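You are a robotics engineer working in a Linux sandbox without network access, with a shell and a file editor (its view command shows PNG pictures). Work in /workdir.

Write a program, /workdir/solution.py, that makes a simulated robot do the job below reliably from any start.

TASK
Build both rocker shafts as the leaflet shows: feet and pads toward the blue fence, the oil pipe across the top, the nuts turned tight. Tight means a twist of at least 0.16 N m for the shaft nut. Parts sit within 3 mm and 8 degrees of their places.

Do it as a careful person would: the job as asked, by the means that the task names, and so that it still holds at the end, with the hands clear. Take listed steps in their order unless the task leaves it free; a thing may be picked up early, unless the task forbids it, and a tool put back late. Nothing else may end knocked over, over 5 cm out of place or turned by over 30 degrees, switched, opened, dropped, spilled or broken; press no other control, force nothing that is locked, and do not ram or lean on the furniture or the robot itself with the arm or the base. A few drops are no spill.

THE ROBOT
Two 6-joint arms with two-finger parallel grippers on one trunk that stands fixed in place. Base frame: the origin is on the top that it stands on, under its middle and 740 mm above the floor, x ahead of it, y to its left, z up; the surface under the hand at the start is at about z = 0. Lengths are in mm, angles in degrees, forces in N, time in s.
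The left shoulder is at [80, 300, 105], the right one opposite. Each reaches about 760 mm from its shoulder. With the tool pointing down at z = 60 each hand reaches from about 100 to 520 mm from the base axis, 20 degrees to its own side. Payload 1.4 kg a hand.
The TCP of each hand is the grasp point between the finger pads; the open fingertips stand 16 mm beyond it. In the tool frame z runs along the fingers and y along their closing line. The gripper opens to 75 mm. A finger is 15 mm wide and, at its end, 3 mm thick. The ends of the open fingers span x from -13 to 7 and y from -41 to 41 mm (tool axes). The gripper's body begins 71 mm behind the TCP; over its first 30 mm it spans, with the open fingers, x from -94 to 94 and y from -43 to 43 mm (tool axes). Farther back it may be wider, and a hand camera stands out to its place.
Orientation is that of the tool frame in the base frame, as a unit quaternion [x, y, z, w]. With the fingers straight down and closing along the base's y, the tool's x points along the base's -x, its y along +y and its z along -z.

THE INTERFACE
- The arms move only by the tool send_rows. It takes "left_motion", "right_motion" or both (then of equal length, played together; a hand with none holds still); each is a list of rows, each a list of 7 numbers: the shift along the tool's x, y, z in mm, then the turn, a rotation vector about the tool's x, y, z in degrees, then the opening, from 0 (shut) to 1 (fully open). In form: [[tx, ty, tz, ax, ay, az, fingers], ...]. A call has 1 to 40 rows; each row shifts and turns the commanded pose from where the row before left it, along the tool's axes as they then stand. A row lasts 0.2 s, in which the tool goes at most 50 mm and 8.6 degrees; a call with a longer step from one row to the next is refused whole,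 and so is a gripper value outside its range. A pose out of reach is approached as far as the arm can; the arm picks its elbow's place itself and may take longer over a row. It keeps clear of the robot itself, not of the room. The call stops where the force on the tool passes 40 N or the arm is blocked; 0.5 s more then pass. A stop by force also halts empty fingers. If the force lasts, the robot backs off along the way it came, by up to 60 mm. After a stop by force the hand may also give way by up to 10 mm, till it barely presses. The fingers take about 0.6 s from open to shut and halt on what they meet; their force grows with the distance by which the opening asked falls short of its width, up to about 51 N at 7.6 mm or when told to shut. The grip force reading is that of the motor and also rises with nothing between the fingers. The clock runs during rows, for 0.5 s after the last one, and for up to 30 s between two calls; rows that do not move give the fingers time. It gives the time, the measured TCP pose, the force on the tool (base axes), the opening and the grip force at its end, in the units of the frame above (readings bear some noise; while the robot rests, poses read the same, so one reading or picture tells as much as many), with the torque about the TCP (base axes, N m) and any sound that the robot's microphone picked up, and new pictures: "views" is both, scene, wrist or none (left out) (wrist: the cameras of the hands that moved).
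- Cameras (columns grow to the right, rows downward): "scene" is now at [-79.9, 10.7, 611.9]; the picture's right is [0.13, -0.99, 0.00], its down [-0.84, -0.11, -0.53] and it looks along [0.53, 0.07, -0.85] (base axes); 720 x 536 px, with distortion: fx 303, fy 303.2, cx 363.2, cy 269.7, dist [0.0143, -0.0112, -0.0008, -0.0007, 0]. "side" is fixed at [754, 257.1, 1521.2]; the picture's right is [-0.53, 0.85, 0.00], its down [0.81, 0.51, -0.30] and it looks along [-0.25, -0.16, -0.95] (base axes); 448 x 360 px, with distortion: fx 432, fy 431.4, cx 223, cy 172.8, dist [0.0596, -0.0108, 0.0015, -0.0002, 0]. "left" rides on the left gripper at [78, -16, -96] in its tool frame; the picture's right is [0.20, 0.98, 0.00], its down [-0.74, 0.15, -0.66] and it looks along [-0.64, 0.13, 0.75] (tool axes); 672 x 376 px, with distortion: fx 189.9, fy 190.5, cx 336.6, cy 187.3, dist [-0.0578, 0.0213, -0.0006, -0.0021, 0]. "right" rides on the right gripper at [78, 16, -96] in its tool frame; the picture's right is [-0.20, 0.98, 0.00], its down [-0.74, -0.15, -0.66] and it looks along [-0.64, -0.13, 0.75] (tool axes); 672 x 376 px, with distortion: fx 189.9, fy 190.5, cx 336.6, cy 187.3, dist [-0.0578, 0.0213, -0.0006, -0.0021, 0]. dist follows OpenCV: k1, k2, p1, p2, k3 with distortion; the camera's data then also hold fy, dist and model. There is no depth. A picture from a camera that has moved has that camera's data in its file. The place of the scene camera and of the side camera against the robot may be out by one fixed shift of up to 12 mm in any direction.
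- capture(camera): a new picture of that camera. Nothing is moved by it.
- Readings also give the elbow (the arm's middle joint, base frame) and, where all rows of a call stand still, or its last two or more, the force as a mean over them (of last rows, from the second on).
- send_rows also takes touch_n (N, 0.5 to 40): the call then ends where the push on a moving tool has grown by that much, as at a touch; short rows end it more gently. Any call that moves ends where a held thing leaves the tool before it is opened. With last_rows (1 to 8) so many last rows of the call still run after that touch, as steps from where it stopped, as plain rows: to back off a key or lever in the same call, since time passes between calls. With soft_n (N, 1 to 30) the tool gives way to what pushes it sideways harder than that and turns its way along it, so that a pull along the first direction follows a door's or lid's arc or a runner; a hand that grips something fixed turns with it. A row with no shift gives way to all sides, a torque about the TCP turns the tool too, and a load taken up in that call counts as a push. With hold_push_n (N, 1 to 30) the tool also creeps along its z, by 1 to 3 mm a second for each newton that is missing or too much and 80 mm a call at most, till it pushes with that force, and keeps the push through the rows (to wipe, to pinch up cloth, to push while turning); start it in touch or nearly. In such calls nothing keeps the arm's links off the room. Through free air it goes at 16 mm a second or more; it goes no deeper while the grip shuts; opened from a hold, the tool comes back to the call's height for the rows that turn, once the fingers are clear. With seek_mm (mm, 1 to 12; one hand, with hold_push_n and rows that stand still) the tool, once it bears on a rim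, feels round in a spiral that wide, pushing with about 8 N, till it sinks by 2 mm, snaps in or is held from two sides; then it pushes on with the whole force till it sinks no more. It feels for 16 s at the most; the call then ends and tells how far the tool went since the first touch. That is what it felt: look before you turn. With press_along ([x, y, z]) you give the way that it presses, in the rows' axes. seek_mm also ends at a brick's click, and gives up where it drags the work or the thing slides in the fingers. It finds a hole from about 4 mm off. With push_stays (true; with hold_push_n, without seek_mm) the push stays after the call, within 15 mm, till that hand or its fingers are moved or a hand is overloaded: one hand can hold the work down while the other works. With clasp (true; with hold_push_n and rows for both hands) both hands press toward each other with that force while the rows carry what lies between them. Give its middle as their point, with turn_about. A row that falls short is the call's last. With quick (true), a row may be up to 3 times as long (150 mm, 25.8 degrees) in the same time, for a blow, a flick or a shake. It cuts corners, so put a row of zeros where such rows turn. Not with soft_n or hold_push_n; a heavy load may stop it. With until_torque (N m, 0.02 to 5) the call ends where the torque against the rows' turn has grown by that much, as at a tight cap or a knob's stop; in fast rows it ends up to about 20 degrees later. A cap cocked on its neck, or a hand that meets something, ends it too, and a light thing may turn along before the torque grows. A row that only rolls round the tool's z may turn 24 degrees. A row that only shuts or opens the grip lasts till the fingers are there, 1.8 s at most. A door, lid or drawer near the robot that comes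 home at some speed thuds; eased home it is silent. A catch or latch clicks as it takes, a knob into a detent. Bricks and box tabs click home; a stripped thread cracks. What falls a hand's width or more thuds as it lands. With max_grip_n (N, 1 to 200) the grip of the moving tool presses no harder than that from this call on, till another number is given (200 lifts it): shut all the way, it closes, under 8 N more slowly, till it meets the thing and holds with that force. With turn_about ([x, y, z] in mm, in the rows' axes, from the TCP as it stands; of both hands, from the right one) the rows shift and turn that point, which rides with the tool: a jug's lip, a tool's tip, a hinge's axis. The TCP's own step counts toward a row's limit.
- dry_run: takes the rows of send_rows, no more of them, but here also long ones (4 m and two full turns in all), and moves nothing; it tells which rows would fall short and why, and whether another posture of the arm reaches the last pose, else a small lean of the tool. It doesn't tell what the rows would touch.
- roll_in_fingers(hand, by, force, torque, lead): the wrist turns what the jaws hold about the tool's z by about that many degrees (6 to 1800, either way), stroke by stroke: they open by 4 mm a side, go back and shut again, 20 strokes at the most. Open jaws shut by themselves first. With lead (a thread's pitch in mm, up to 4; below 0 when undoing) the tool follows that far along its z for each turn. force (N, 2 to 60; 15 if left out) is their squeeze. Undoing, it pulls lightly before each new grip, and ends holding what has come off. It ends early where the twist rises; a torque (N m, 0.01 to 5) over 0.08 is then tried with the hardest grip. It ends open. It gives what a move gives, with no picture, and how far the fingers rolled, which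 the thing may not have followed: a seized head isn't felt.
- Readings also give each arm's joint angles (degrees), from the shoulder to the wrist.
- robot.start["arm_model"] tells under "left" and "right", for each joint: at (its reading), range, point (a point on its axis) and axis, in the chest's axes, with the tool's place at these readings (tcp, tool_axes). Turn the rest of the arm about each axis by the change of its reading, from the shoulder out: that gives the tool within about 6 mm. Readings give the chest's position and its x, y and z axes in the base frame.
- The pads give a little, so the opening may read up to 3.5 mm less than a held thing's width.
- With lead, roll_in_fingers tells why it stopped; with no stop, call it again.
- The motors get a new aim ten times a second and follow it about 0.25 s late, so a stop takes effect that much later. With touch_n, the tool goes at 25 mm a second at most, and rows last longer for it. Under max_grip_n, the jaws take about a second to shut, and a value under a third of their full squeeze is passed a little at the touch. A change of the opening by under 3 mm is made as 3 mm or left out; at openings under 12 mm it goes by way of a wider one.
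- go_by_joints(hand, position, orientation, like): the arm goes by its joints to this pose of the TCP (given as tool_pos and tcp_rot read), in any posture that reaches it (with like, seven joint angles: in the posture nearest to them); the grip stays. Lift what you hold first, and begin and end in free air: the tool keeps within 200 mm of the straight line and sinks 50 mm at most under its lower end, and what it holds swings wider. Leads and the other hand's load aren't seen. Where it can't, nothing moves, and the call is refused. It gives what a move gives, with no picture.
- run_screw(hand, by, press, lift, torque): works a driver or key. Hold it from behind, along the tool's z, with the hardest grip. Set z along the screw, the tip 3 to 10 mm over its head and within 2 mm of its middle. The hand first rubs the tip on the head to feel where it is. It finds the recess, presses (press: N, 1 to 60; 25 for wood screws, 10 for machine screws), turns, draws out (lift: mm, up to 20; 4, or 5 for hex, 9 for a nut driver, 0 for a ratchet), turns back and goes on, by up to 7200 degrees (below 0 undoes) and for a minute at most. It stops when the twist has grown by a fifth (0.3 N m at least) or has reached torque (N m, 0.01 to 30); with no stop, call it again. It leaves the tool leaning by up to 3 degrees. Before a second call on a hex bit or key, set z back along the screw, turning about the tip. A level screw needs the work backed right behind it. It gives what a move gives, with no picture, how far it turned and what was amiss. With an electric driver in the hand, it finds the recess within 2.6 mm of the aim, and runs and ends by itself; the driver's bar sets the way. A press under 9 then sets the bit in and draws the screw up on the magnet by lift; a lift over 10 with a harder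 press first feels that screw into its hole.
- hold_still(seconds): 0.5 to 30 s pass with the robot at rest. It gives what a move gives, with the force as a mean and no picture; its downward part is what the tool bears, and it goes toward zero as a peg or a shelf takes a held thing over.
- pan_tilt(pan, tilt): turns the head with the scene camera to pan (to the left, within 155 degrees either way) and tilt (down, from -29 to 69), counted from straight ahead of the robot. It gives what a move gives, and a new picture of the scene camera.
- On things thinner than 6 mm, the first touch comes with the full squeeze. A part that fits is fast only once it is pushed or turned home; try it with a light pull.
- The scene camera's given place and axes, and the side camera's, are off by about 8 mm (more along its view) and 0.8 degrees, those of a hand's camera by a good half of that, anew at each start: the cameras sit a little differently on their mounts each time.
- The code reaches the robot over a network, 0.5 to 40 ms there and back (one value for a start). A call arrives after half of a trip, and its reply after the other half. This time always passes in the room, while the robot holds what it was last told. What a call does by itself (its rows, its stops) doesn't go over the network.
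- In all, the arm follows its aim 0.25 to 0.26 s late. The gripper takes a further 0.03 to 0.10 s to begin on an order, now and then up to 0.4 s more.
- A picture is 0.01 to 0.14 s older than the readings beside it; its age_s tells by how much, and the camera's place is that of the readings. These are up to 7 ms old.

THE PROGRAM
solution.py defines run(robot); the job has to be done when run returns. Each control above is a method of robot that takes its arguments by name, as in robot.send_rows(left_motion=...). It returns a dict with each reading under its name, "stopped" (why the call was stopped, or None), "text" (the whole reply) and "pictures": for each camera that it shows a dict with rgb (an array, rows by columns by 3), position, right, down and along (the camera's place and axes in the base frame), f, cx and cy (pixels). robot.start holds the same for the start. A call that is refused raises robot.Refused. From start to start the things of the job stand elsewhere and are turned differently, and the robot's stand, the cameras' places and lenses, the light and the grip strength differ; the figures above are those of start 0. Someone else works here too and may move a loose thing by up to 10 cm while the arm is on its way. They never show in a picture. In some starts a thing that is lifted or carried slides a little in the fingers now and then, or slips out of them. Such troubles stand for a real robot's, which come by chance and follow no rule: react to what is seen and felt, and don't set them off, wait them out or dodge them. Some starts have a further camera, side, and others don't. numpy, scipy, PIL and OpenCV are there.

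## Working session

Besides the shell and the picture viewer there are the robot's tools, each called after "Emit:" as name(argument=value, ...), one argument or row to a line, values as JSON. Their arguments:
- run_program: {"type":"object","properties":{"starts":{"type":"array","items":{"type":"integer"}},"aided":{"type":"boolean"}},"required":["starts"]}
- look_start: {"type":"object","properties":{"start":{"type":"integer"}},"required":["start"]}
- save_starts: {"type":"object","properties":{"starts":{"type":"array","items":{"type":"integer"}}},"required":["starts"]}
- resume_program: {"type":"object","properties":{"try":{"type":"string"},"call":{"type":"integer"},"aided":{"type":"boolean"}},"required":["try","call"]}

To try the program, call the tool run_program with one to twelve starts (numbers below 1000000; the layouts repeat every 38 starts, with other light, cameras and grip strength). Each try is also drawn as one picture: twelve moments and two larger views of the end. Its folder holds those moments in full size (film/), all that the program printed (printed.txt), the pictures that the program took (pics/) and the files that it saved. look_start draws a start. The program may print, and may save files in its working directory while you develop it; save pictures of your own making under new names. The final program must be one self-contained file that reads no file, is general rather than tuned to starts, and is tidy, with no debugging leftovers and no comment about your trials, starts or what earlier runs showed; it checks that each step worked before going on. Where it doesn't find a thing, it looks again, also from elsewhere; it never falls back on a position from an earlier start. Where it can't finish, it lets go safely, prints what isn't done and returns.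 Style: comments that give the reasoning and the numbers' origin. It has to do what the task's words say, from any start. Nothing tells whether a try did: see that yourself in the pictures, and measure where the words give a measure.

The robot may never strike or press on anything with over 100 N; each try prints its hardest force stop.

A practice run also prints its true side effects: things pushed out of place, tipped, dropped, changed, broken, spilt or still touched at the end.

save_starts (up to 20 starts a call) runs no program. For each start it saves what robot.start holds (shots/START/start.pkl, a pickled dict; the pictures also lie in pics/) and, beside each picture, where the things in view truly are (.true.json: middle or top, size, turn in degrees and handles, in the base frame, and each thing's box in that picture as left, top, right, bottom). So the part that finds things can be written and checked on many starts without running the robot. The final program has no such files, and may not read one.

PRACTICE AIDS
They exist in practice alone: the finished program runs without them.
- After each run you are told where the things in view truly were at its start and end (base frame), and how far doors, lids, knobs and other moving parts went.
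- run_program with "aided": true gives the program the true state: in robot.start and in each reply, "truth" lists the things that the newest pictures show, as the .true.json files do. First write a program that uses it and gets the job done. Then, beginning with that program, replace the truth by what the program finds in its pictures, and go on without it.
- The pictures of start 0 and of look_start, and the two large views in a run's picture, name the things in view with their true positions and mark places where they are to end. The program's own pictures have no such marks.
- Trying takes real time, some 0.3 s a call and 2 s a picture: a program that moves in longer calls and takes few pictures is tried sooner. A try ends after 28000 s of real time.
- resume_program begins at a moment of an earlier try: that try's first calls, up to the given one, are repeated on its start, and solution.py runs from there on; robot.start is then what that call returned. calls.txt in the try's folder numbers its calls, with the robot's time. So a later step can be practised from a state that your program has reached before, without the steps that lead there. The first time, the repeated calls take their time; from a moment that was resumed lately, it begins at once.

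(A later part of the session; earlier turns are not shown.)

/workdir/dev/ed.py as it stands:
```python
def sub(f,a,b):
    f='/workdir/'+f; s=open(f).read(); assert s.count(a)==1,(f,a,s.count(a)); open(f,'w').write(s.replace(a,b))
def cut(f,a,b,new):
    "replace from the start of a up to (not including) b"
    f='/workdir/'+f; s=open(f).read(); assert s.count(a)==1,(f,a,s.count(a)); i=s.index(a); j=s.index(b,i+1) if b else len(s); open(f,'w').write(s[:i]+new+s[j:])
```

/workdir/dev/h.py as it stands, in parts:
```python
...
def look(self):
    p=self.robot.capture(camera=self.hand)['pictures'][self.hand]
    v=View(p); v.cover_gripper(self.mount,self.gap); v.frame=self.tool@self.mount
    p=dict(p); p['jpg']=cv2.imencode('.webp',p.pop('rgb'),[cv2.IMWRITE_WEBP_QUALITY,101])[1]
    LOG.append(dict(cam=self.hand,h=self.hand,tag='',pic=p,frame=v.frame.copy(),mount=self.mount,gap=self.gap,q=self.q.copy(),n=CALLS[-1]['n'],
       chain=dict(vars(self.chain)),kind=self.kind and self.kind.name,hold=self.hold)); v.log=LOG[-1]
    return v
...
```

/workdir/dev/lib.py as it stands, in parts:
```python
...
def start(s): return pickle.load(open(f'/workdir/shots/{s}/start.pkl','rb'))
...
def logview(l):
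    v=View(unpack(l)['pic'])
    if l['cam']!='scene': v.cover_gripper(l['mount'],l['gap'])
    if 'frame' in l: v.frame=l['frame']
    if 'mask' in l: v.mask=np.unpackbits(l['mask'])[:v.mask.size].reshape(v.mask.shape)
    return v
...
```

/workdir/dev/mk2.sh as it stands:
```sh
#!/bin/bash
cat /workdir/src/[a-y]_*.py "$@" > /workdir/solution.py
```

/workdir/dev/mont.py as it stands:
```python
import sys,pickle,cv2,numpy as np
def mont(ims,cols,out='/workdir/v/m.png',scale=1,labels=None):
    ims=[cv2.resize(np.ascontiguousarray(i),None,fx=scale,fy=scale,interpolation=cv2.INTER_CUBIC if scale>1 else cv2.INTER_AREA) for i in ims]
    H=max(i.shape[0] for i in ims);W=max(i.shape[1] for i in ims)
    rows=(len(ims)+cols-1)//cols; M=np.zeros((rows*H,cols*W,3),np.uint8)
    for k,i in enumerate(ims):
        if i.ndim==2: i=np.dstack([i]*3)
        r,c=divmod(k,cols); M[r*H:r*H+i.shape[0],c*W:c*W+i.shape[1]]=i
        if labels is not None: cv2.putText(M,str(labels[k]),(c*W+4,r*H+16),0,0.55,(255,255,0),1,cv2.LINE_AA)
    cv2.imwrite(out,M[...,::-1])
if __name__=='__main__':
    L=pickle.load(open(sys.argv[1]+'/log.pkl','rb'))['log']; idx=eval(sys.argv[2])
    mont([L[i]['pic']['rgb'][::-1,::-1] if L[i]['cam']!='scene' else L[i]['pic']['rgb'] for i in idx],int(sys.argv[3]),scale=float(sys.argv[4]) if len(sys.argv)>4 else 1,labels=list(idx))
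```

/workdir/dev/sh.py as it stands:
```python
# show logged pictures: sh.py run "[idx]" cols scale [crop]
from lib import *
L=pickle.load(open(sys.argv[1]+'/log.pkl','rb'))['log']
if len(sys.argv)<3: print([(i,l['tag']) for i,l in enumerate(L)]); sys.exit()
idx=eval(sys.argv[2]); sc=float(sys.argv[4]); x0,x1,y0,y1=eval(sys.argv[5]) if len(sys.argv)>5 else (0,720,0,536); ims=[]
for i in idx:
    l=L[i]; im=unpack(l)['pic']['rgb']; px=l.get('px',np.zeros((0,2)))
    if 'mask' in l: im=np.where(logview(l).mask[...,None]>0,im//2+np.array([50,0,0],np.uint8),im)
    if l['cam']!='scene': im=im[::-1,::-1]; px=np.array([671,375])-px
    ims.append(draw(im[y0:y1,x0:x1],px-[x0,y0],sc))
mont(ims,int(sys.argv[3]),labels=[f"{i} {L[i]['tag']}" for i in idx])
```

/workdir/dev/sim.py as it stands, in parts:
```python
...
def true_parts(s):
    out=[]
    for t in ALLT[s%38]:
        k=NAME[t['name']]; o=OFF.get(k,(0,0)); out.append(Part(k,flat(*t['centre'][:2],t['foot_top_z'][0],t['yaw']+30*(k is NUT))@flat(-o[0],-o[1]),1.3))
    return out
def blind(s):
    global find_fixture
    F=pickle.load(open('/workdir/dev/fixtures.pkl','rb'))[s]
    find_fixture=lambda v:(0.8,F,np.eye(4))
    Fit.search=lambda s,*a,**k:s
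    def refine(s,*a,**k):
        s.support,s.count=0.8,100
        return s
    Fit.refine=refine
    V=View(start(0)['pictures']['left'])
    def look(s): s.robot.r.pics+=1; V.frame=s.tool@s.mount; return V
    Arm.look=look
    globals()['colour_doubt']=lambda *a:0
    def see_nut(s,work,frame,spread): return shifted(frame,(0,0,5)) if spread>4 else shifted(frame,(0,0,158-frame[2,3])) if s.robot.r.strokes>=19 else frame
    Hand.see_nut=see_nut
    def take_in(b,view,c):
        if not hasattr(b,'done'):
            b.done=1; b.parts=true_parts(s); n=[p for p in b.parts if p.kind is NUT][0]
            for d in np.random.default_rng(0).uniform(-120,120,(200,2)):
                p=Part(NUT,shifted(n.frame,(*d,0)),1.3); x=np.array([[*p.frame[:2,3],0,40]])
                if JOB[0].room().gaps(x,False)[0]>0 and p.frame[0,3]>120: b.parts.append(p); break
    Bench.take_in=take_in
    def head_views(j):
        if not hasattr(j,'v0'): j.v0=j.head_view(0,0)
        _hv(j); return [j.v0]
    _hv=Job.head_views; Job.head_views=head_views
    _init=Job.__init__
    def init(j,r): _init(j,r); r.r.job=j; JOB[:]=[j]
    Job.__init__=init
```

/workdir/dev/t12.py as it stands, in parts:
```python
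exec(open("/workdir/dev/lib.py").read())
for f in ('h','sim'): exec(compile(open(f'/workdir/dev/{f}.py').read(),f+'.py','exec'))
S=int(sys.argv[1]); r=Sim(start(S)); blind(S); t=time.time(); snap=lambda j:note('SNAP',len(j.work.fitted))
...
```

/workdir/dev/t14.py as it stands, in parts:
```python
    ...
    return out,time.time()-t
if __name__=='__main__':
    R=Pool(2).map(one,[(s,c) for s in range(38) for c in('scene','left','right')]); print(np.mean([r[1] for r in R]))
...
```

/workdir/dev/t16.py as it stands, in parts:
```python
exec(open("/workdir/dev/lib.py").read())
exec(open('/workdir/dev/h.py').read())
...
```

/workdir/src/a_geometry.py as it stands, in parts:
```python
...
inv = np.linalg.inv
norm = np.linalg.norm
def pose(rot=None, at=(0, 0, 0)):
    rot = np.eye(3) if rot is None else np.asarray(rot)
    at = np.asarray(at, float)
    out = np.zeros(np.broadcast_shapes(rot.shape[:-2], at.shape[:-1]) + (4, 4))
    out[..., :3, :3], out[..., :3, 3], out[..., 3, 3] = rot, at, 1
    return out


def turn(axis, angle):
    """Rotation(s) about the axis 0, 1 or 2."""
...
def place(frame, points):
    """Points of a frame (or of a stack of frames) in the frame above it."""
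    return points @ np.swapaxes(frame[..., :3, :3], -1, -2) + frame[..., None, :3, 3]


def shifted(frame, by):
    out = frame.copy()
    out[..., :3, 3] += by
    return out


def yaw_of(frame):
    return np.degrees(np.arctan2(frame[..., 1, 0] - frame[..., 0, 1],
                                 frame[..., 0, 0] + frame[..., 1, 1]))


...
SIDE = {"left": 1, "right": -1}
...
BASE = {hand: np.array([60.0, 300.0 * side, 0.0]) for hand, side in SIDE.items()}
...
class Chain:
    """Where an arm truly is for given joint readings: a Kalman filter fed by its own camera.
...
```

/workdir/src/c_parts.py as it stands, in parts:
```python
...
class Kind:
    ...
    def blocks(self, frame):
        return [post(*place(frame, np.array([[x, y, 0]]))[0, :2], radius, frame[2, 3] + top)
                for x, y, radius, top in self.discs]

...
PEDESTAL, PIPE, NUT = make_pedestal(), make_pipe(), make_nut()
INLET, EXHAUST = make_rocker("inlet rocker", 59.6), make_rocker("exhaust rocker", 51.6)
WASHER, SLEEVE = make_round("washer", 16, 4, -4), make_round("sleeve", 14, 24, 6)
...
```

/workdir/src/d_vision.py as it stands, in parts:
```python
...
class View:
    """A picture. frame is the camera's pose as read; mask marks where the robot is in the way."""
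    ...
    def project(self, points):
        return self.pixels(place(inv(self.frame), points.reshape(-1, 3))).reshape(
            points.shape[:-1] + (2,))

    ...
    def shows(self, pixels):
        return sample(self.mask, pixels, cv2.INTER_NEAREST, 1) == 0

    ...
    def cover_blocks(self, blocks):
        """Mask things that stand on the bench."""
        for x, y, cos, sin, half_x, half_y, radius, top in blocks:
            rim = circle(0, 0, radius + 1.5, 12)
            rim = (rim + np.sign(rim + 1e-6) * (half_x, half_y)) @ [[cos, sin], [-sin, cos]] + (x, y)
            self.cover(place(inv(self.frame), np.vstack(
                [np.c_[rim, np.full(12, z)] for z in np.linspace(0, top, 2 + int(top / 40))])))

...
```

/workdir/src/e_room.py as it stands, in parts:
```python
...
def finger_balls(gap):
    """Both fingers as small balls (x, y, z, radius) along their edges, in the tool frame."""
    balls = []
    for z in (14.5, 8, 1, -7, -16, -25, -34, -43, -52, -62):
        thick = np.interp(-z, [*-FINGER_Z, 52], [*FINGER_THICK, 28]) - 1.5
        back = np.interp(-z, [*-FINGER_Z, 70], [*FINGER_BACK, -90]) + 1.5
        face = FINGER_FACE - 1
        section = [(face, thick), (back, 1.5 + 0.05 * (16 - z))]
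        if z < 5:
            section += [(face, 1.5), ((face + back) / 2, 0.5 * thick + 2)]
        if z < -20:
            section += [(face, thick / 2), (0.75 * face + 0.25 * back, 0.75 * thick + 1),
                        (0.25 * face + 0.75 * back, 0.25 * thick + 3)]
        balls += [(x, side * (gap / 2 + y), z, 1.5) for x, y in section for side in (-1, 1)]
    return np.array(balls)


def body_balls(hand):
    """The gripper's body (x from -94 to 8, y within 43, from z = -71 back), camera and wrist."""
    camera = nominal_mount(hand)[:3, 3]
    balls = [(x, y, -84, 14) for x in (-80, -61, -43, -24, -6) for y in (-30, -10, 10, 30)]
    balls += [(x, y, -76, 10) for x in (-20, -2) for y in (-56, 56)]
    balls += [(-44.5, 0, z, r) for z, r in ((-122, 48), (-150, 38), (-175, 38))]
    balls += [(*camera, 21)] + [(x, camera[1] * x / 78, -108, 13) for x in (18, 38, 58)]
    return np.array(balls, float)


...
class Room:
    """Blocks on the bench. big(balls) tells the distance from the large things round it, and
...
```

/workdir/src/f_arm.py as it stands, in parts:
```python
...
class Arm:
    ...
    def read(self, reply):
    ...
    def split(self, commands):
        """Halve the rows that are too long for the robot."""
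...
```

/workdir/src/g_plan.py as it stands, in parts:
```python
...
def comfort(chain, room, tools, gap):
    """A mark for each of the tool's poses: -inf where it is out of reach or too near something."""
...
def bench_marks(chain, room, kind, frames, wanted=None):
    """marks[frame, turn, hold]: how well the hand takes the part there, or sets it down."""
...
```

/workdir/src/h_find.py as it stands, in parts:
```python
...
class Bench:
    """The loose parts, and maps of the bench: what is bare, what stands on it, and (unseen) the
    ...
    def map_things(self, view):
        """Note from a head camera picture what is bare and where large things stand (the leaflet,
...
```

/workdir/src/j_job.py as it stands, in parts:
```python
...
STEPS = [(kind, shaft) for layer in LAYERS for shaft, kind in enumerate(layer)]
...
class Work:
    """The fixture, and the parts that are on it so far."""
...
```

```bash
cd /workdir/dev; export OMP_NUM_THREADS=1; cat > t18.py <<'E'
exec(open("/workdir/dev/lib.py").read())
for f in ('h','sim'): exec(compile(open(f'/workdir/dev/{f}.py').read(),f+'.py','exec'))
FX=pickle.load(open('fixtures.pkl','rb')); CH={h:Chain(h) for h in SIDE}
def world(s):
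    w=Work(FX[s]); parts=true_parts(s); b=Bench(FX[s]); v=View(start(s)['pictures']['scene']); v.cover_blocks(w.blocks()); b.map_things(v); return w,parts,b
if __name__=='__main__':
  for s in range(38):
    w,parts,b=world(s); out=[]
    for p in parts:
        later=[o for o in parts if o is not p and [k for k,_ in STEPS].index(o.kind)>=[k for k,_ in STEPS].index(p.kind) and o.kind is not p.kind or (o is not p and o.kind in (WASHER,PEDESTAL,INLET,EXHAUST) and p.kind not in (PIPE,NUT))]
        room=Room(w.blocks()+[x for o in later for x in o.kind.blocks(o.frame)],b.big)
        m=max(bench_marks(CH[h],room,p.kind,p.frame[None]).max() for h in SIDE)
        if m<14: f=inv(w.fixture)@p.frame; out.append('%s %.0f fx(%d,%d) yaw %d r=%d'%(p.kind.name[:3],m,*f[:2,3],yaw_of(f),min(norm(p.frame[:2,3]-x[:2]) for x in BASE.values())))
    if out: print(s,' | '.join(out))
E
time python t18.py
```

```text
0 exh -inf fx(-109,-246) yaw 125 r=150
1 inl -inf fx(-2,172) yaw 112 r=533
2 inl -inf fx(-211,-169) yaw -45 r=133
3 inl -inf fx(-396,140) yaw -24 r=495
4 inl -inf fx(-125,-202) yaw 169 r=104
5 inl -inf fx(-146,72) yaw 100 r=381 | nut -inf fx(-36,100) yaw 12 r=424
6 inl 11 fx(-15,189) yaw 98 r=545
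7 inl -inf fx(-352,-214) yaw 15 r=159 | ped -inf fx(446,-97) yaw 26 r=157 | exh -inf fx(-423,148) yaw 29 r=453
8 inl -inf fx(-210,-197) yaw -141 r=130
10 inl -inf fx(-173,-184) yaw -69 r=134 | pip -inf fx(11,183) yaw -103 r=518
11 inl -inf fx(-411,82) yaw 121 r=775 | sle -inf fx(285,-121) yaw -40 r=104
12 inl -inf fx(-207,-149) yaw 70 r=160 | pip -inf fx(-48,-192) yaw 66 r=156
13 exh -inf fx(-285,-228) yaw 53 r=164
14 inl -inf fx(-113,-160) yaw 100 r=145 | inl -inf fx(-367,79) yaw -9 r=488
15 inl -inf fx(-5,-270) yaw 13 r=185 | ped -inf fx(468,-139) yaw -28 r=139 | exh -inf fx(-355,-191) yaw -115 r=179
16 exh -inf fx(-229,-169) yaw 143 r=126
17 ped -inf fx(26,116) yaw -179 r=451 | inl -inf fx(-43,-248) yaw -131 r=171 | pip -inf fx(-153,157) yaw -168 r=551
18 pip -inf fx(36,191) yaw -81 r=563
19 exh -inf fx(-366,119) yaw 46 r=693 | ped -inf fx(37,-241) yaw -140 r=151 | pip -inf fx(-93,152) yaw 10 r=549 | nut -inf fx(-24,95) yaw 11 r=467
21 pip -inf fx(-101,102) yaw 18 r=425
23 ped -inf fx(91,122) yaw 169 r=437 | sle -inf fx(439,195) yaw -127 r=582 | ped -inf fx(134,-157) yaw -138 r=154
26 pip -inf fx(-77,-157) yaw -81 r=153
28 exh -inf fx(-196,-139) yaw -95 r=158
29 ped 14 fx(-49,129) yaw -152 r=447
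30 ped -inf fx(-61,141) yaw -1 r=522
31 inl -inf fx(-277,-194) yaw 127 r=155
32 ped -inf fx(398,-168) yaw 49 r=146
33 exh -inf fx(-350,-153) yaw -39 r=165
real	3m45.062s
user	3m44.499s
sys	0m0.271s
```

```bash
cd /workdir/dev; export OMP_NUM_THREADS=1; python - <<'E'
from lib import *
FX=pickle.load(open('fixtures.pkl','rb')); ims=[]
for s in range(38):
    p=start(s)['pictures']
    if 'side' in p and len(ims)<3:
        v=View(p['side']); c=v.project(place(FX[s],np.array([[0,50,50.]])))[0].astype(int); ims.append(cv2.resize(v.rgb[c[1]-55:c[1]+55,c[0]-65:c[0]+65],None,fx=4,fy=4,interpolation=cv2.INTER_CUBIC))
# hand pictures from behind the fence
for run in ('021_start1','021_start14','021_start17','021_start19','021_start2','021_start23','021_start3','022_start1','022_start2'):
    D=pickle.load(open(f'../runs/{run}/log.pkl','rb')); s=int(run.split('t')[-1])
    for i,l in enumerate(D['log']):
        if l['cam']=='scene': continue
        e=inv(FX[s])@l['frame']
        if e[1,3]>35 and len(ims)<9:
            v=logview(l); pts=place(FX[s],np.array([[-100,55,50.],[0,55,50],[100,55,50]]))
            if v.shows(v.project(pts)).sum()>=1 and (place(inv(v.frame),pts)[:,2]>30).all(): print(run,i,e[:3,3]); ims.append(cv2.resize(v.rgb[::-1,::-1],(520,440)))
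mont(ims,3)
E
```

```text
022_start2 68 [497.85  78.22  78.07]
022_start2 69 [494.03  75.62  32.97]
022_start2 195 [285.78  44.5   89.55]
```

View /workdir/v/m.png

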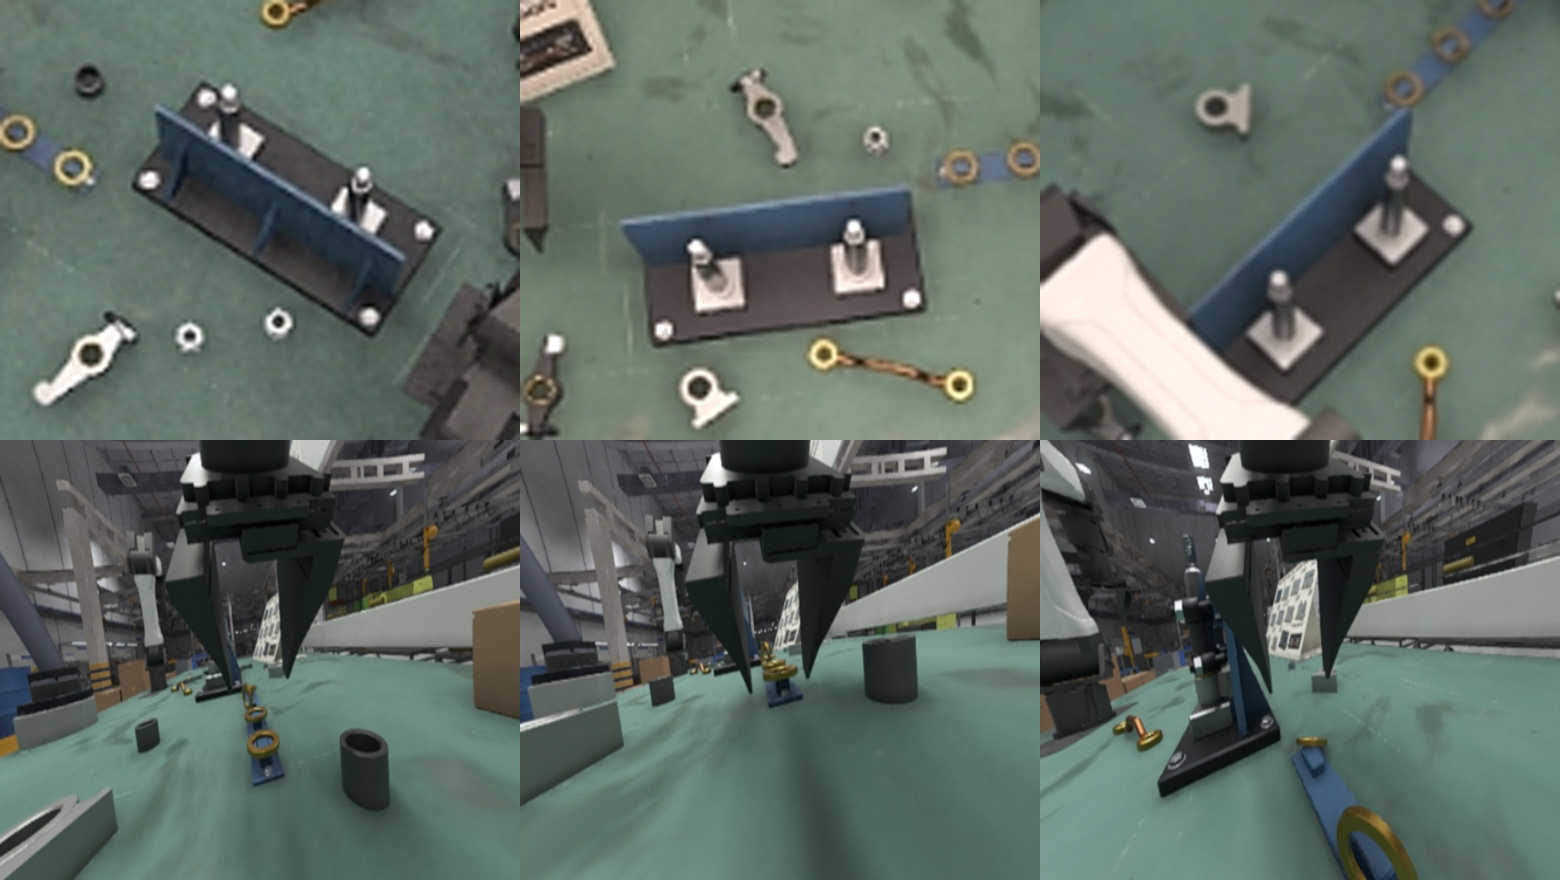

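```bash
cd /workdir/dev; export OMP_NUM_THREADS=1; python - <<'E'
from ed import *
sub('src/e_room.py','''    balls += [(x, y, -76, 10) for x in (-20, -2) for y in (-56, 56)]
''','')
sub('src/e_room.py','''-43, -52, -62):''','''-43, -52, -61, -70):''')
E
./mk2.sh h.py e15.py
cat > t19.py <<'E'
from t18 import *
rng=np.random.default_rng(0)
def marks(ch,room,T,gap,up=35):
    m=comfort(ch,room,T,gap); g=np.isfinite(m); m[g]=np.minimum(m[g],comfort(ch,room,shifted(T[g],(0,0,up)-12*T[g][:,:3,2]*(1,1,0)),gap)); return m
def grasps(p,grips,N,pit,roll):
    out=[]
    for x,y,hd,play,w in grips:
        R=turn(2,hd+rng.uniform(-play,play,N)+rng.choice(p.kind.turns,N))@turn(0,rng.uniform(-roll,roll,N))@turn(1,180-rng.uniform(*pit,N))
        tip=R@np.array([2,0,16.]); out.append((p.frame@pose(R,np.array([x,y,5+abs(R[0,2,1])*0])+(0,0,1)*np.abs(R[:,2,1:2])*(w/2+10)-tip),w+16))
    return out
G={PEDESTAL:[(0,0,90,10,34),(0,0,270,12,34),(0,6,0,5,46.4),(0,6,180,5,46.4)],INLET:[(0,0,0,25,34),(0,0,180,25,34)],PIPE:[(0,0,0,10,8)],NUT:[(0,0,0,15,19)],SLEEVE:[(0,0,0,8,28)]}; G[EXHAUST]=G[INLET]
X={INLET:[(x,0,h,10,16) for x in (-33,23) for h in (0,180)],PIPE:[(x,0,h,pl,w) for x,pl,w in ((-45,10,8),(45,10,8),(-65,60,28),(65,60,28)) for h in (0,)]}; X[EXHAUST]=X[INLET]
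for s in range(38):
    w,parts,b=world(s); out=[]
    for p in parts:
        if p.kind is WASHER: continue
        order=[k for k,_ in STEPS]; later=[o for o in parts if o is not p and (order.index(o.kind)>=order.index(p.kind) or p.kind not in (PIPE,NUT))]
        room=Room(w.blocks()+[x for o in later for x in o.kind.blocks(o.frame)])
        m=max(bench_marks(CH[h],room,p.kind,p.frame[None]).max() for h in SIDE)
        if m<14:
            f=inv(w.fixture)@p.frame; best=lambda gs:max([-np.inf]+[marks(CH[h],room,T,g).max() for T,g in gs for h in SIDE])
            hooks=[]
            for x,_ in p.kind.bores:
                N=3000; R=turn(2,rng.uniform(0,360,N))@turn(1,180-60*np.sqrt(rng.random(N)))@turn(2,rng.uniform(0,360,N)); hooks.append((p.frame@pose(R,(x,0,p.kind.height-6)-R@np.array([2,0,16.])),0))
            print(s,'%s fx(%d,%d) yaw %d r=%d'%(p.kind.name[:3],*f[:2,3],yaw_of(f),min(norm(p.frame[:2,3]-x[:2]) for x in BASE.values())),'now %.0f neg %.0f roll %.0f extra %.0f all %.0f hook %.0f'%(m,best(grasps(p,G[p.kind],500,(-30,48),0)),best(grasps(p,G[p.kind],1500,(-30,48),15)),best(grasps(p,X.get(p.kind,[]),500,(-30,48),0)),best(grasps(p,X.get(p.kind,[]),1500,(-30,48),25)),best(hooks)),flush=True)
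E
nohup python t19.py > /tmp/t19.txt 2>&1 &
```

```text
(no output)
```

Emit:
run_program(
  starts=[9,20,22,27],
)

```text
start 9: the program ran to its end; ended at 1937 s after 955 calls; force stops 0; side effects: none; picture: runs/024_start9/film.png
truly, at the start (base frame, mm): shaft pedestal middle [524.0, -395.0, 11.0], turned -137.0 degrees; thrust washer middle [450.0, -127.0, 14.0], turned -90.0 degrees; inlet rocker middle [465.0, 263.0, 8.0], turned 93.0 degrees; spacer sleeve middle [231.0, -39.0, 12.0], turned 160.0 degrees; inlet rocker middle [506.0, 152.0, 8.0], turned -25.0 degrees; thrust washer middle [450.0, -189.0, 14.0], turned -90.0 degrees; shaft pedestal middle [589.0, -109.0, 11.0], turned 124.0 degrees; shaft pedestal middle [293.0, -217.0, 11.0], turned 34.0 degrees; thrust washer middle [450.0, -251.0, 14.0], turned -90.0 degrees; exhaust rocker middle [282.0, 482.0, 8.0], turned 88.0 degrees; spacer sleeve middle [392.0, -171.0, 12.0], turned 6.0 degrees; exhaust rocker middle [230.0, 268.0, 8.0], turned 82.0 degrees; thrust washer middle [450.0, -313.0, 14.0], turned -90.0 degrees; shaft pedestal middle [152.0, -154.0, 11.0], turned -168.0 degrees; oil pipe middle [175.0, 70.0, 12.0], turned 49.0 degrees; shaft nut middle [393.0, 345.0, 8.0], turned 18.0 degrees
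truly, at the end (base frame, mm): shaft pedestal middle [366.0, -15.0, 51.0], turned -91.0 degrees; thrust washer middle [360.0, -15.0, 124.0], turned -59.0 degrees; inlet rocker middle [361.0, 124.0, 114.0], turned -90.0 degrees; spacer sleeve middle [360.0, 115.0, 94.0], turned 124.0 degrees; inlet rocker middle [360.0, 123.0, 74.0], turned -86.0 degrees; thrust washer middle [360.0, 115.0, 124.0], turned -45.0 degrees; shaft pedestal middle [366.0, -15.0, 137.0], turned -88.0 degrees; shaft pedestal middle [366.0, 115.0, 137.0], turned -91.0 degrees; thrust washer middle [360.0, 115.0, 64.0], turned -135.0 degrees; exhaust rocker middle [361.0, -11.0, 74.0], turned -88.0 degrees; spacer sleeve middle [360.0, -15.0, 94.0], turned 15.0 degrees; exhaust rocker middle [362.0, -11.0, 114.0], turned -92.0 degrees; thrust washer middle [360.0, -15.0, 64.0], turned -75.0 degrees; shaft pedestal middle [366.0, 115.0, 51.0], turned -91.0 degrees; oil pipe middle [359.0, 50.0, 161.0], turned 90.0 degrees; shaft nut middle [360.0, 115.0, 166.0], turned -17.0 degrees
Trying again, as no inlet rocker can be reached.
Trying again, as the pedestal isn't where it was.
A nut is tight, at 0.40 N m.
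A nut is tight, at 0.38 N m.

start 20: the program ran to its end; ended at 1967 s after 847 calls; force stops 0; side effects: none; picture: runs/024_start20/film.png
truly, at the start (base frame, mm): shaft pedestal middle [315.0, -129.0, 11.0], turned 154.0 degrees; thrust washer middle [450.0, -127.0, 14.0], turned -90.0 degrees; inlet rocker middle [178.0, 174.0, 8.0], turned -179.0 degrees; spacer sleeve middle [235.0, -304.0, 12.0], turned 46.0 degrees; inlet rocker middle [519.0, 106.0, 8.0], turned 66.0 degrees; thrust washer middle [450.0, -189.0, 14.0], turned -90.0 degrees; shaft pedestal middle [136.0, -63.0, 11.0], turned -103.0 degrees; shaft pedestal middle [244.0, -15.0, 11.0], turned -49.0 degrees; thrust washer middle [450.0, -251.0, 14.0], turned -90.0 degrees; exhaust rocker middle [377.0, 287.0, 8.0], turned 15.0 degrees; spacer sleeve middle [638.0, -228.0, 12.0], turned 170.0 degrees; exhaust rocker middle [174.0, 260.0, 8.0], turned -99.0 degrees; thrust washer middle [450.0, -313.0, 14.0], turned -90.0 degrees; shaft pedestal middle [526.0, -4.0, 11.0], turned 174.0 degrees; oil pipe middle [267.0, 131.0, 12.0], turned -91.0 degrees; shaft nut middle [283.0, 245.0, 8.0], turned -89.0 degrees
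truly, at the end (base frame, mm): shaft pedestal middle [366.0, -15.0, 51.0], turned -89.0 degrees; thrust washer middle [360.0, -15.0, 64.0], turned -90.0 degrees; inlet rocker middle [361.0, 123.0, 114.0], turned -90.0 degrees; spacer sleeve middle [360.0, -15.0, 94.0], turned 98.0 degrees; inlet rocker middle [362.0, 123.0, 74.0], turned -98.0 degrees; thrust washer middle [360.0, 115.0, 64.0], turned -75.0 degrees; shaft pedestal middle [366.0, -15.0, 137.0], turned -90.0 degrees; shaft pedestal middle [366.0, 115.0, 51.0], turned -90.0 degrees; thrust washer middle [360.0, 115.0, 124.0], turned -45.0 degrees; exhaust rocker middle [360.0, -11.0, 74.0], turned -83.0 degrees; spacer sleeve middle [360.0, 115.0, 94.0], turned -131.0 degrees; exhaust rocker middle [361.0, -11.0, 114.0], turned -91.0 degrees; shaft pedestal middle [366.0, 115.0, 137.0], turned -91.0 degrees; oil pipe middle [222.0, 125.0, 9.0], turned -67.0 degrees; shaft nut middle [283.0, 245.0, 8.0], turned -89.0 degrees; shaft nut middle [521.0, 393.0, 8.0], turned -65.0 degrees
Trying again, as the inlet rocker isn't where it was.
Trying again, as the fingers met something beside the sleeve.
Trying again, as the exhaust rocker isn't where it was.
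Trying again, as the right arm was stopped: stopped in row 9 (right hand): the held thing left the tool; the commanded pose is now the measured one.
Trying again, as the right arm fell short.
Trying again, as the pedestal isn't where it was.
Trying again, as the right arm was stopped: stopped in row 5 (right hand): the held thing left the tool; the commanded pose is now the measured one.
Trying again, as the pipe isn't where it was.
Trying again, as the pipe isn't where it was.
Trying again, as the pipe isn't where it was.
Trying again, as the pipe isn't where it was.
Trying again, as the pipe isn't where it was.
Trying again, as the pipe isn't where it was.
Stopped, as the pipe couldn't be fitted. Not fitted: pipe, nut, nut.

start 22: the program ran to its end; ended at 2327 s after 928 calls; force stops 0; side effects: none; picture: runs/024_start22/film.png
truly, at the start (base frame, mm): shaft pedestal middle [308.0, -217.0, 11.0], turned -1.0 degrees; thrust washer middle [450.0, -77.0, 14.0], turned -90.0 degrees; inlet rocker middle [194.0, 219.0, 8.0], turned 15.0 degrees; spacer sleeve middle [354.0, -79.0, 12.0], turned 33.0 degrees; inlet rocker middle [343.0, 319.0, 8.0], turned -137.0 degrees; thrust washer middle [450.0, -139.0, 14.0], turned -90.0 degrees; shaft pedestal middle [504.0, -358.0, 11.0], turned -19.0 degrees; shaft pedestal middle [609.0, -93.0, 11.0], turned 107.0 degrees; thrust washer middle [450.0, -201.0, 14.0], turned -90.0 degrees; exhaust rocker middle [379.0, 596.0, 8.0], turned -12.0 degrees; spacer sleeve middle [527.0, 67.0, 12.0], turned -103.0 degrees; exhaust rocker middle [423.0, 441.0, 8.0], turned -10.0 degrees; thrust washer middle [450.0, -263.0, 14.0], turned -90.0 degrees; shaft pedestal middle [62.0, -143.0, 11.0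], turned -15.0 degrees; oil pipe middle [183.0, -48.0, 12.0], turned 138.0 degrees; shaft nut middle [329.0, 429.0, 8.0], turned 17.0 degrees
truly, at the end (base frame, mm): shaft pedestal middle [366.0, 35.0, 51.0], turned -91.0 degrees; thrust washer middle [360.0, 165.0, 68.0], turned -105.0 degrees; inlet rocker middle [361.0, 173.0, 78.0], turned -88.0 degrees; spacer sleeve middle [360.0, 165.0, 98.0], turned 47.0 degrees; inlet rocker middle [361.0, 173.0, 118.0], turned -90.0 degrees; thrust washer middle [360.0, 165.0, 64.0], turned -131.0 degrees; shaft pedestal middle [366.0, 165.0, 51.0], turned -90.0 degrees; shaft pedestal middle [609.0, -93.0, 11.0], turned 107.0 degrees; thrust washer middle [360.0, 35.0, 64.0], turned -75.0 degrees; exhaust rocker middle [361.0, 39.0, 74.0], turned -84.0 degrees; spacer sleeve middle [360.0, 35.0, 94.0], turned -42.0 degrees; exhaust rocker middle [361.0, 40.0, 114.0], turned -89.0 degrees; thrust washer middle [360.0, 165.0, 128.0], turned -29.0 degrees; shaft pedestal middle [62.0, -143.0, 11.0], turned -15.0 degrees; oil pipe middle [183.0, -48.0, 12.0], turned 138.0 degrees; shaft nut middle [329.0, 429.0, 8.0], turned 17.0 degrees
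Trying again, as the washer isn't on its seat.
Trying again, as the sleeve isn't on its seat.
Trying again, as no washer is in sight.
Trying again, as no washer is in sight.
Trying again, as no washer is in sight.
Trying again, as no washer is in sight.
Trying again, as no washer is in sight.
Trying again, as no washer is in sight.
Trying again, as no washer is in sight.
Stopped, as the washer couldn't be fitted. Not fitted: washer, pedestal, pedestal, pipe, nut, nut.

start 27: the program ran to its end; ended at 1758 s after 885 calls; force stops 0; side effects: none; picture: runs/024_start27/film.png
truly, at the start (base frame, mm): shaft pedestal middle [235.0, -261.0, 11.0], turned -126.0 degrees; thrust washer middle [450.0, -127.0, 14.0], turned -90.0 degrees; inlet rocker middle [194.0, 208.0, 8.0], turned 8.0 degrees; spacer sleeve middle [239.0, -137.0, 12.0], turned 11.0 degrees; inlet rocker middle [387.0, 320.0, 8.0], turned 11.0 degrees; thrust washer middle [450.0, -189.0, 14.0], turned -90.0 degrees; shaft pedestal middle [192.0, 118.0, 11.0], turned -39.0 degrees; shaft pedestal middle [325.0, -141.0, 11.0], turned 27.0 degrees; thrust washer middle [450.0, -251.0, 14.0], turned -90.0 degrees; exhaust rocker middle [507.0, 107.0, 8.0], turned -133.0 degrees; spacer sleeve middle [529.0, -197.0, 12.0], turned 4.0 degrees; exhaust rocker middle [255.0, 471.0, 8.0], turned 80.0 degrees; thrust washer middle [450.0, -313.0, 14.0], turned -90.0 degrees; shaft pedestal middle [357.0, -400.0, 11.0], turned -78.0 degrees; oil pipe middle [257.0, 21.0, 12.0], turned -90.0 degrees; shaft nut middle [285.0, 239.0, 8.0], turned -148.0 degrees
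truly, at the end (base frame, mm): shaft pedestal middle [366.0, 115.0, 137.0], turned -89.0 degrees; thrust washer middle [360.0, 115.0, 124.0], turned -61.0 degrees; inlet rocker middle [362.0, 123.0, 114.0], turned -91.0 degrees; spacer sleeve middle [360.0, 115.0, 94.0], turned -21.0 degrees; inlet rocker middle [361.0, 123.0, 74.0], turned -90.0 degrees; thrust washer middle [360.0, 115.0, 64.0], turned -60.0 degrees; shaft pedestal middle [366.0, 115.0, 51.0], turned -90.0 degrees; shaft pedestal middle [366.0, -15.0, 51.0], turned -89.0 degrees; thrust washer middle [360.0, -15.0, 124.0], turned -46.0 degrees; exhaust rocker middle [361.0, -11.0, 114.0], turned -91.0 degrees; spacer sleeve middle [360.0, -15.0, 94.0], turned 17.0 degrees; exhaust rocker middle [361.0, -11.0, 74.0], turned -89.0 degrees; thrust washer middle [360.0, -15.0, 64.0], turned -75.0 degrees; shaft pedestal middle [366.0, -15.0, 137.0], turned -89.0 degrees; oil pipe middle [360.0, 50.0, 161.0], turned -91.0 degrees; shaft nut middle [360.0, 115.0, 166.0], turned 165.0 degrees
A nut is tight, at 0.33 N m.
A nut is tight, at 0.41 N m.
```

```bash
cd /workdir; cat /tmp/t19.txt; ls runs/024_start27/film | tail -4; grep -n "TROUBLE" runs/024_start2[02]/notes.txt runs/024_start9/notes.txt | cut -c1-150
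```

```text
0 exh fx(-109,-246) yaw 125 r=150 now -inf neg 18 roll 25 extra -inf all 25 hook 25
1 inl fx(-2,172) yaw 112 r=533 now -inf neg -inf roll 25 extra 17 all 25 hook 25
2 inl fx(-211,-169) yaw -45 r=133 now -inf neg 22 roll 23 extra 24 all 24 hook 25
4 inl fx(-125,-202) yaw 169 r=104 now -inf neg -inf roll 22 extra 18 all 25 hook 25
5 inl fx(-146,72) yaw 100 r=381 now -inf neg -inf roll 17 extra -inf all 25 hook 25
5 nut fx(-36,100) yaw 12 r=424 now -inf neg 20 roll 21 extra -inf all -inf hook 22
6 inl fx(-15,189) yaw 98 r=545 now 11 neg 16 roll 23 extra 19 all 25 hook 25
7 inl fx(-352,-214) yaw 15 r=159 now -inf neg 24 roll 24 extra 25 all 25 hook 24
7 ped fx(446,-97) yaw 26 r=157 now -inf neg 24 roll 24 extra -inf all -inf hook 25
8 inl fx(-210,-197) yaw -141 r=130 now -inf neg 13 roll 20 extra -inf all 21 hook 22
10 inl fx(-173,-184) yaw -69 r=134 now -inf neg 13 roll 25 extra 17 all 25 hook 25
10 pip fx(11,183) yaw -103 r=518 now -inf neg 17 roll 25 extra 25 all 25 hook 25
11 inl fx(-411,82) yaw 121 r=775 now -inf neg -inf roll -inf extra -inf all -inf hook -inf
12 inl fx(-207,-149) yaw 70 r=160 now -inf neg 24 roll 24 extra 24 all 25 hook 24
12 pip fx(-48,-192) yaw 66 r=156 now -inf neg 25 roll 25 extra 25 all 25 hook 25
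13 exh fx(-285,-228) yaw 53 r=164 now -inf neg 21 roll 22 extra 21 all 23 hook 24
14 inl fx(-113,-160) yaw 100 r=145 now -inf neg 23 roll 23 extra 20 all 25 hook 23
15 ped fx(468,-139) yaw -28 r=139 now -inf neg 23 roll 23 extra -inf all -inf hook 22
15 exh fx(-355,-191) yaw -115 r=179 now -inf neg 23 roll 24 extra 22 all 24 hook 25
17 ped fx(26,116) yaw -179 r=451 now -inf neg -inf roll 25 extra -inf all -inf hook 25
17 inl fx(-43,-248) yaw -131 r=171 now -inf neg 23 roll 24 extra 24 all 24 hook 25
17 pip fx(-153,157) yaw -168 r=551 now -inf neg 25 roll 25 extra 25 all 25 hook 25
18 pip fx(36,191) yaw -81 r=563 now -inf neg -inf roll -inf extra 25 all 25 hook 25
19 exh fx(-366,119) yaw 46 r=693 now -inf neg -inf roll -inf extra -inf all -inf hook 25
19 pip fx(-93,152) yaw 10 r=549 now -inf neg 21 roll 25 extra 25 all 25 hook 25
19 nut fx(-24,95) yaw 11 r=467 now -inf neg -inf roll 19 extra -inf all -inf hook 25
21 pip fx(-101,102) yaw 18 r=425 now -inf neg 17 roll 23 extra 25 all 25 hook 25
23 ped fx(91,122) yaw 169 r=437 now 14 neg 18 roll 23 extra -inf all -inf hook 25
23 ped fx(134,-157) yaw -138 r=154 now -inf neg 22 roll 25 extra -inf all -inf hook 25
26 pip fx(-77,-157) yaw -81 r=153 now -inf neg 19 roll 25 extra 25 all 25 hook 25
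28 exh fx(-196,-139) yaw -95 r=158 now -inf neg 24 roll 24 extra 25 all 25 hook 25
31 inl fx(-277,-194) yaw 127 r=155 now -inf neg 24 roll 24 extra 25 all 25 hook 24
32 ped fx(398,-168) yaw 49 r=146 now -inf neg 24 roll 23 extra -inf all -inf hook 23
33 exh fx(-350,-153) yaw -39 r=165 now -inf neg 25 roll 25 extra 25 all 25 hook 24
08_991s.png
09_1165s.png
10_1434s.png
11_1758s.png
runs/024_start20/notes.txt:140: 212 p51  TROUBLE the inlet rocker isn't where it was
runs/024_start20/notes.txt:213: 339 p78  TROUBLE the fingers met something beside the sleeve
runs/024_start20/notes.txt:270: 448 p101 TROUBLE the exhaust rocker isn't where it was
runs/024_start20/notes.txt:283: 476 p108 TROUBLE the right arm was stopped: stopped in row 9 (right hand): the held thing left the tool; the commanded
runs/024_start20/notes.txt:293: 501 p114 TROUBLE the right arm fell short
runs/024_start20/notes.txt:379: 656 p147 TROUBLE the pedestal isn't where it was
runs/024_start20/notes.txt:410: 714 p161 TROUBLE the right arm was stopped: stopped in row 5 (right hand): the held thing left the tool; the commanded
runs/024_start20/notes.txt:420: 734 p167 TROUBLE the pipe isn't where it was
runs/024_start20/notes.txt:430: 755 p173 TROUBLE the pipe isn't where it was
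runs/024_start20/notes.txt:440: 777 p179 TROUBLE the pipe isn't where it was
runs/024_start20/notes.txt:450: 799 p185 TROUBLE the pipe isn't where it was
runs/024_start20/notes.txt:460: 821 p191 TROUBLE the pipe isn't where it was
runs/024_start20/notes.txt:470: 843 p197 TROUBLE the pipe isn't where it was
runs/024_start22/notes.txt:107: 150 p40  TROUBLE the washer isn't on its seat
runs/024_start22/notes.txt:329: 405 p109 TROUBLE the sleeve isn't on its seat
runs/024_start22/notes.txt:526: 601 p170 TROUBLE no washer is in sight
runs/024_start22/notes.txt:594: 655 p191 TROUBLE no washer is in sight
runs/024_start22/notes.txt:662: 707 p212 TROUBLE no washer is in sight
runs/024_start22/notes.txt:730: 761 p233 TROUBLE no washer is in sight
runs/024_start22/notes.txt:798: 816 p254 TROUBLE no washer is in sight
runs/024_start22/notes.txt:866: 868 p275 TROUBLE no washer is in sight
runs/024_start22/notes.txt:934: 924 p296 TROUBLE no washer is in sight
runs/024_start9/notes.txt:145: 174 p49  TROUBLE no inlet rocker can be reached
runs/024_start9/notes.txt:346: 528 p122 TROUBLE the pedestal isn't where it was
```

View /workdir/runs/024_start27/film.png

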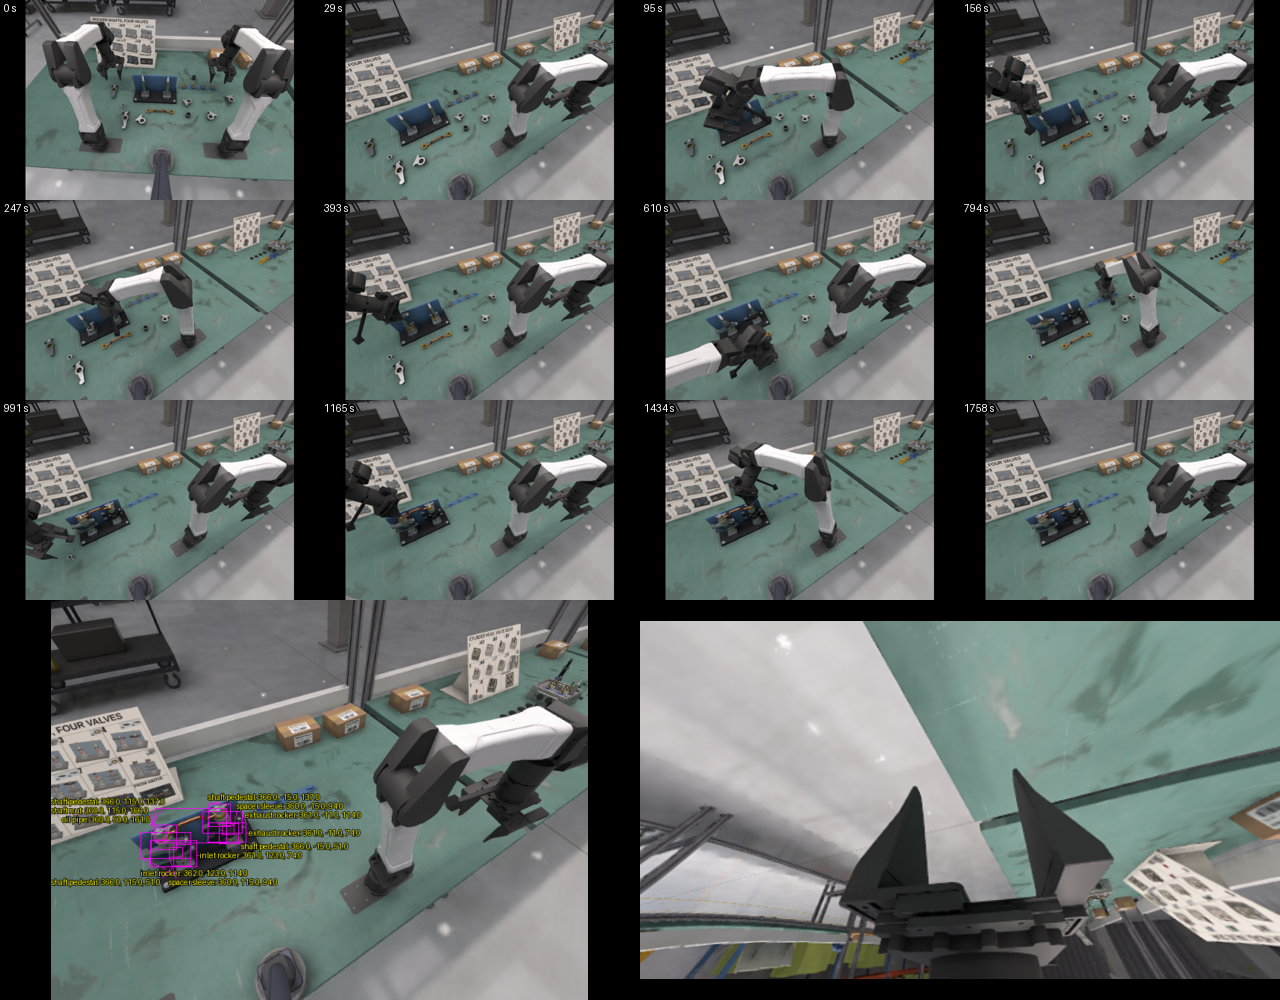

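```bash
cd /workdir; sed -n 92,135p runs/024_start22/notes.txt | grep -v "  found" | cut -c1-140; echo; sed -n 322,345p runs/024_start22/notes.txt | grep -v "  found"| cut -c1-140; cd dev;  export OMP_NUM_THREADS=1; python sh.py ../runs/024_start22 "[39,40,46,47]" 2 1.2
```

```text
 132 p35    grasp off [ 0.4  0.1 -0.6 -0.1 -0.2  0. ] gap 30.00
 134 p36    load [-0.1  0.1 -0.2  0.   0.7 -0. ] 0.84 12.25 slid [-0.  -0.   0.  -0.   0.1 -0. ] 0.83 12.10
 136 p37    load [-0.  -0.   0.1 -0.   0.   0. ] 0.80 11.16 slid [-0. -0. -0. -0.  0.  0.] 0.80 11.16
 136 p37    fixture [-0.4 -0.1  0.5 -0.   0.1 -0.1] 0.75 269
 139 p38    load [ 0.  -0.  -0.2  0.   0.4 -0. ] 0.85 9.97 slid [ 0.3  0.3  0.8 -0.1 -9.3 -0. ] 0.65 6.12
 139 p38    fixture [-0.6 -1.5  0.9  0.1 -0.1 -0. ] 0.78 273
 140 p38    entry [  1.3   0.4 130.1  -0.1  -0.7  -0.1] [ 3.5 -2.8  2.7]
 141 p38    down 104.12 [  2.1  -1.3 105.   -0.   -0.6  -0.6] [0.3 0.9 3.2]
 142 p38    down 78.10 [ 1.8 -0.9 81.4 -0.2 -0.4 -0.7] [-0.4 -1.3  5.7]
 145 p38  lookout left 0.86 246.90
 148 p39    fixture [-0.5  1.5 -0.1 -0.2 -0.1  0. ] 0.75 231
 148 p39    seated washer 62.00 [-0.5 -0.5 -0.5 -0. ] 0.33 20 colour 0.61
 148 p39  lookout left 0.81 162.42
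 150 p40    fixture [ 0.  -0.6 -0.8 -0.  -0.1 -0. ] 0.72 225
 150 p40    seated washer 62.00 [1.1 0.3 1.3 0. ] 0.31 19 colour 0.42
 150 p40  TROUBLE the washer isn't on its seat
 167 p45  lookout left 0.51 827.02
 170 p46    fixture [-0.  -1.2  0.4  0.3 -0.1  0. ] 0.63 155
 170 p46    seated washer 62.00 [ 0.7  0.4 -0.6 -0. ] 0.55 17 colour 0.24
 170 p46  lookout left 0.85 367.51
 172 p47    fixture [-0.5  0.4 -1.  -0.2 -0.2 -0.1] 0.70 169
 172 p47    seated washer 62.00 [ 0.2 -0.3 -0.2 -0. ] 0.21 19 colour 0.62
 172 p47  survey [('was', 3, 3, 4)]
 172 p47  lookout left 0.14 762.31
 175 p48    fixture [0. 0. 0. 0. 0. 0.] 0.00 0
 175 p48  survey [('was', 3, 3, 4)]
 175 p48  lookout left 0.11 928.23
 177 p49    fixture [ 0.3 -0.2  0.1  0.   0.  -0. ] 0.51 28
 177 p49  survey [('was', 3, 3, 4)]
 177 p49  lookout left 0.09 800.38
 179 p50    fixture [-0.3 -0.4 -0.   0.  -0.1  0. ] 0.76 122
 179 p50  survey [('was', 3, 3, 4)]
 179 p50  lookout left 0.09 195.69
 181 p51    fixture [-0.3 -0.3 -0.   0.1 -0.2  0. ] 0.82 27
 181 p51  survey [('was', 3, 3, 4)]

 398 p107   down 82.00 [ 1.2 -0.3 85.4 -0.2 -0.2  0.1] [0.9 1.8 5.9]
 401 p107 lookout left 0.85 0.00
 403 p108   fixture [ 0.   0.2  0.4 -0.  -0.1 -0. ] 0.71 213
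 403 p108   seated sleeve 82.00 [ 0.4  0.5  1.1 -0. ] 0.43 29 colour 0.00
 403 p108 lookout left 0.85 252.24
 405 p109   fixture [ 0.2 -0.2 -0.5 -0.1  0.1 -0. ] 0.70 227
 405 p109   seated sleeve 82.00 [ 0.7  0.5  3.2 -0. ] 0.74 27 colour 0.00
 405 p109 TROUBLE the sleeve isn't on its seat
 422 p114 lookout left 0.48 881.60
 425 p115   fixture [ 0.3  0.7 -0.8 -0.2 -0.  -0.1] 0.74 208
 425 p115   seated sleeve 82.00 [ 0.1  0.4  2.  -0. ] 0.57 29 colour 0.00
 425 p115 SNAP 425 7 clock [949.8]
 425 p115 survey []
 425 p115 plan sleeve direct 30.50 ideal 29.50
 425 p115   chosen 30.50 left [529.8  74.8] pitch 25 heading -0.00 to [362.4  40.4] -14.40 drop 0.00
 428 p116   see sleeve [-0.2  0.  -0.5 -0.  -0.   0.   0.5 -0.8  0. ] 0.79 colour 0.00
 433 p117   see sleeve [-0.1  0.1 -0.5 -0.  -0.   0.   0.6 -0.3  0. ] 0.86 colour 0.00
 438 p117   grasp off [-1.9  0.7 -2.3 -0.  -0.3  0.1] gap 26.70
 440 p118   load [ 0.5 -0.1  0.6  0.   2.1 -0. ] 0.82 14.85 slid [ 0. -0. -0.  0.  0. -0.] 0.82 14.80
```

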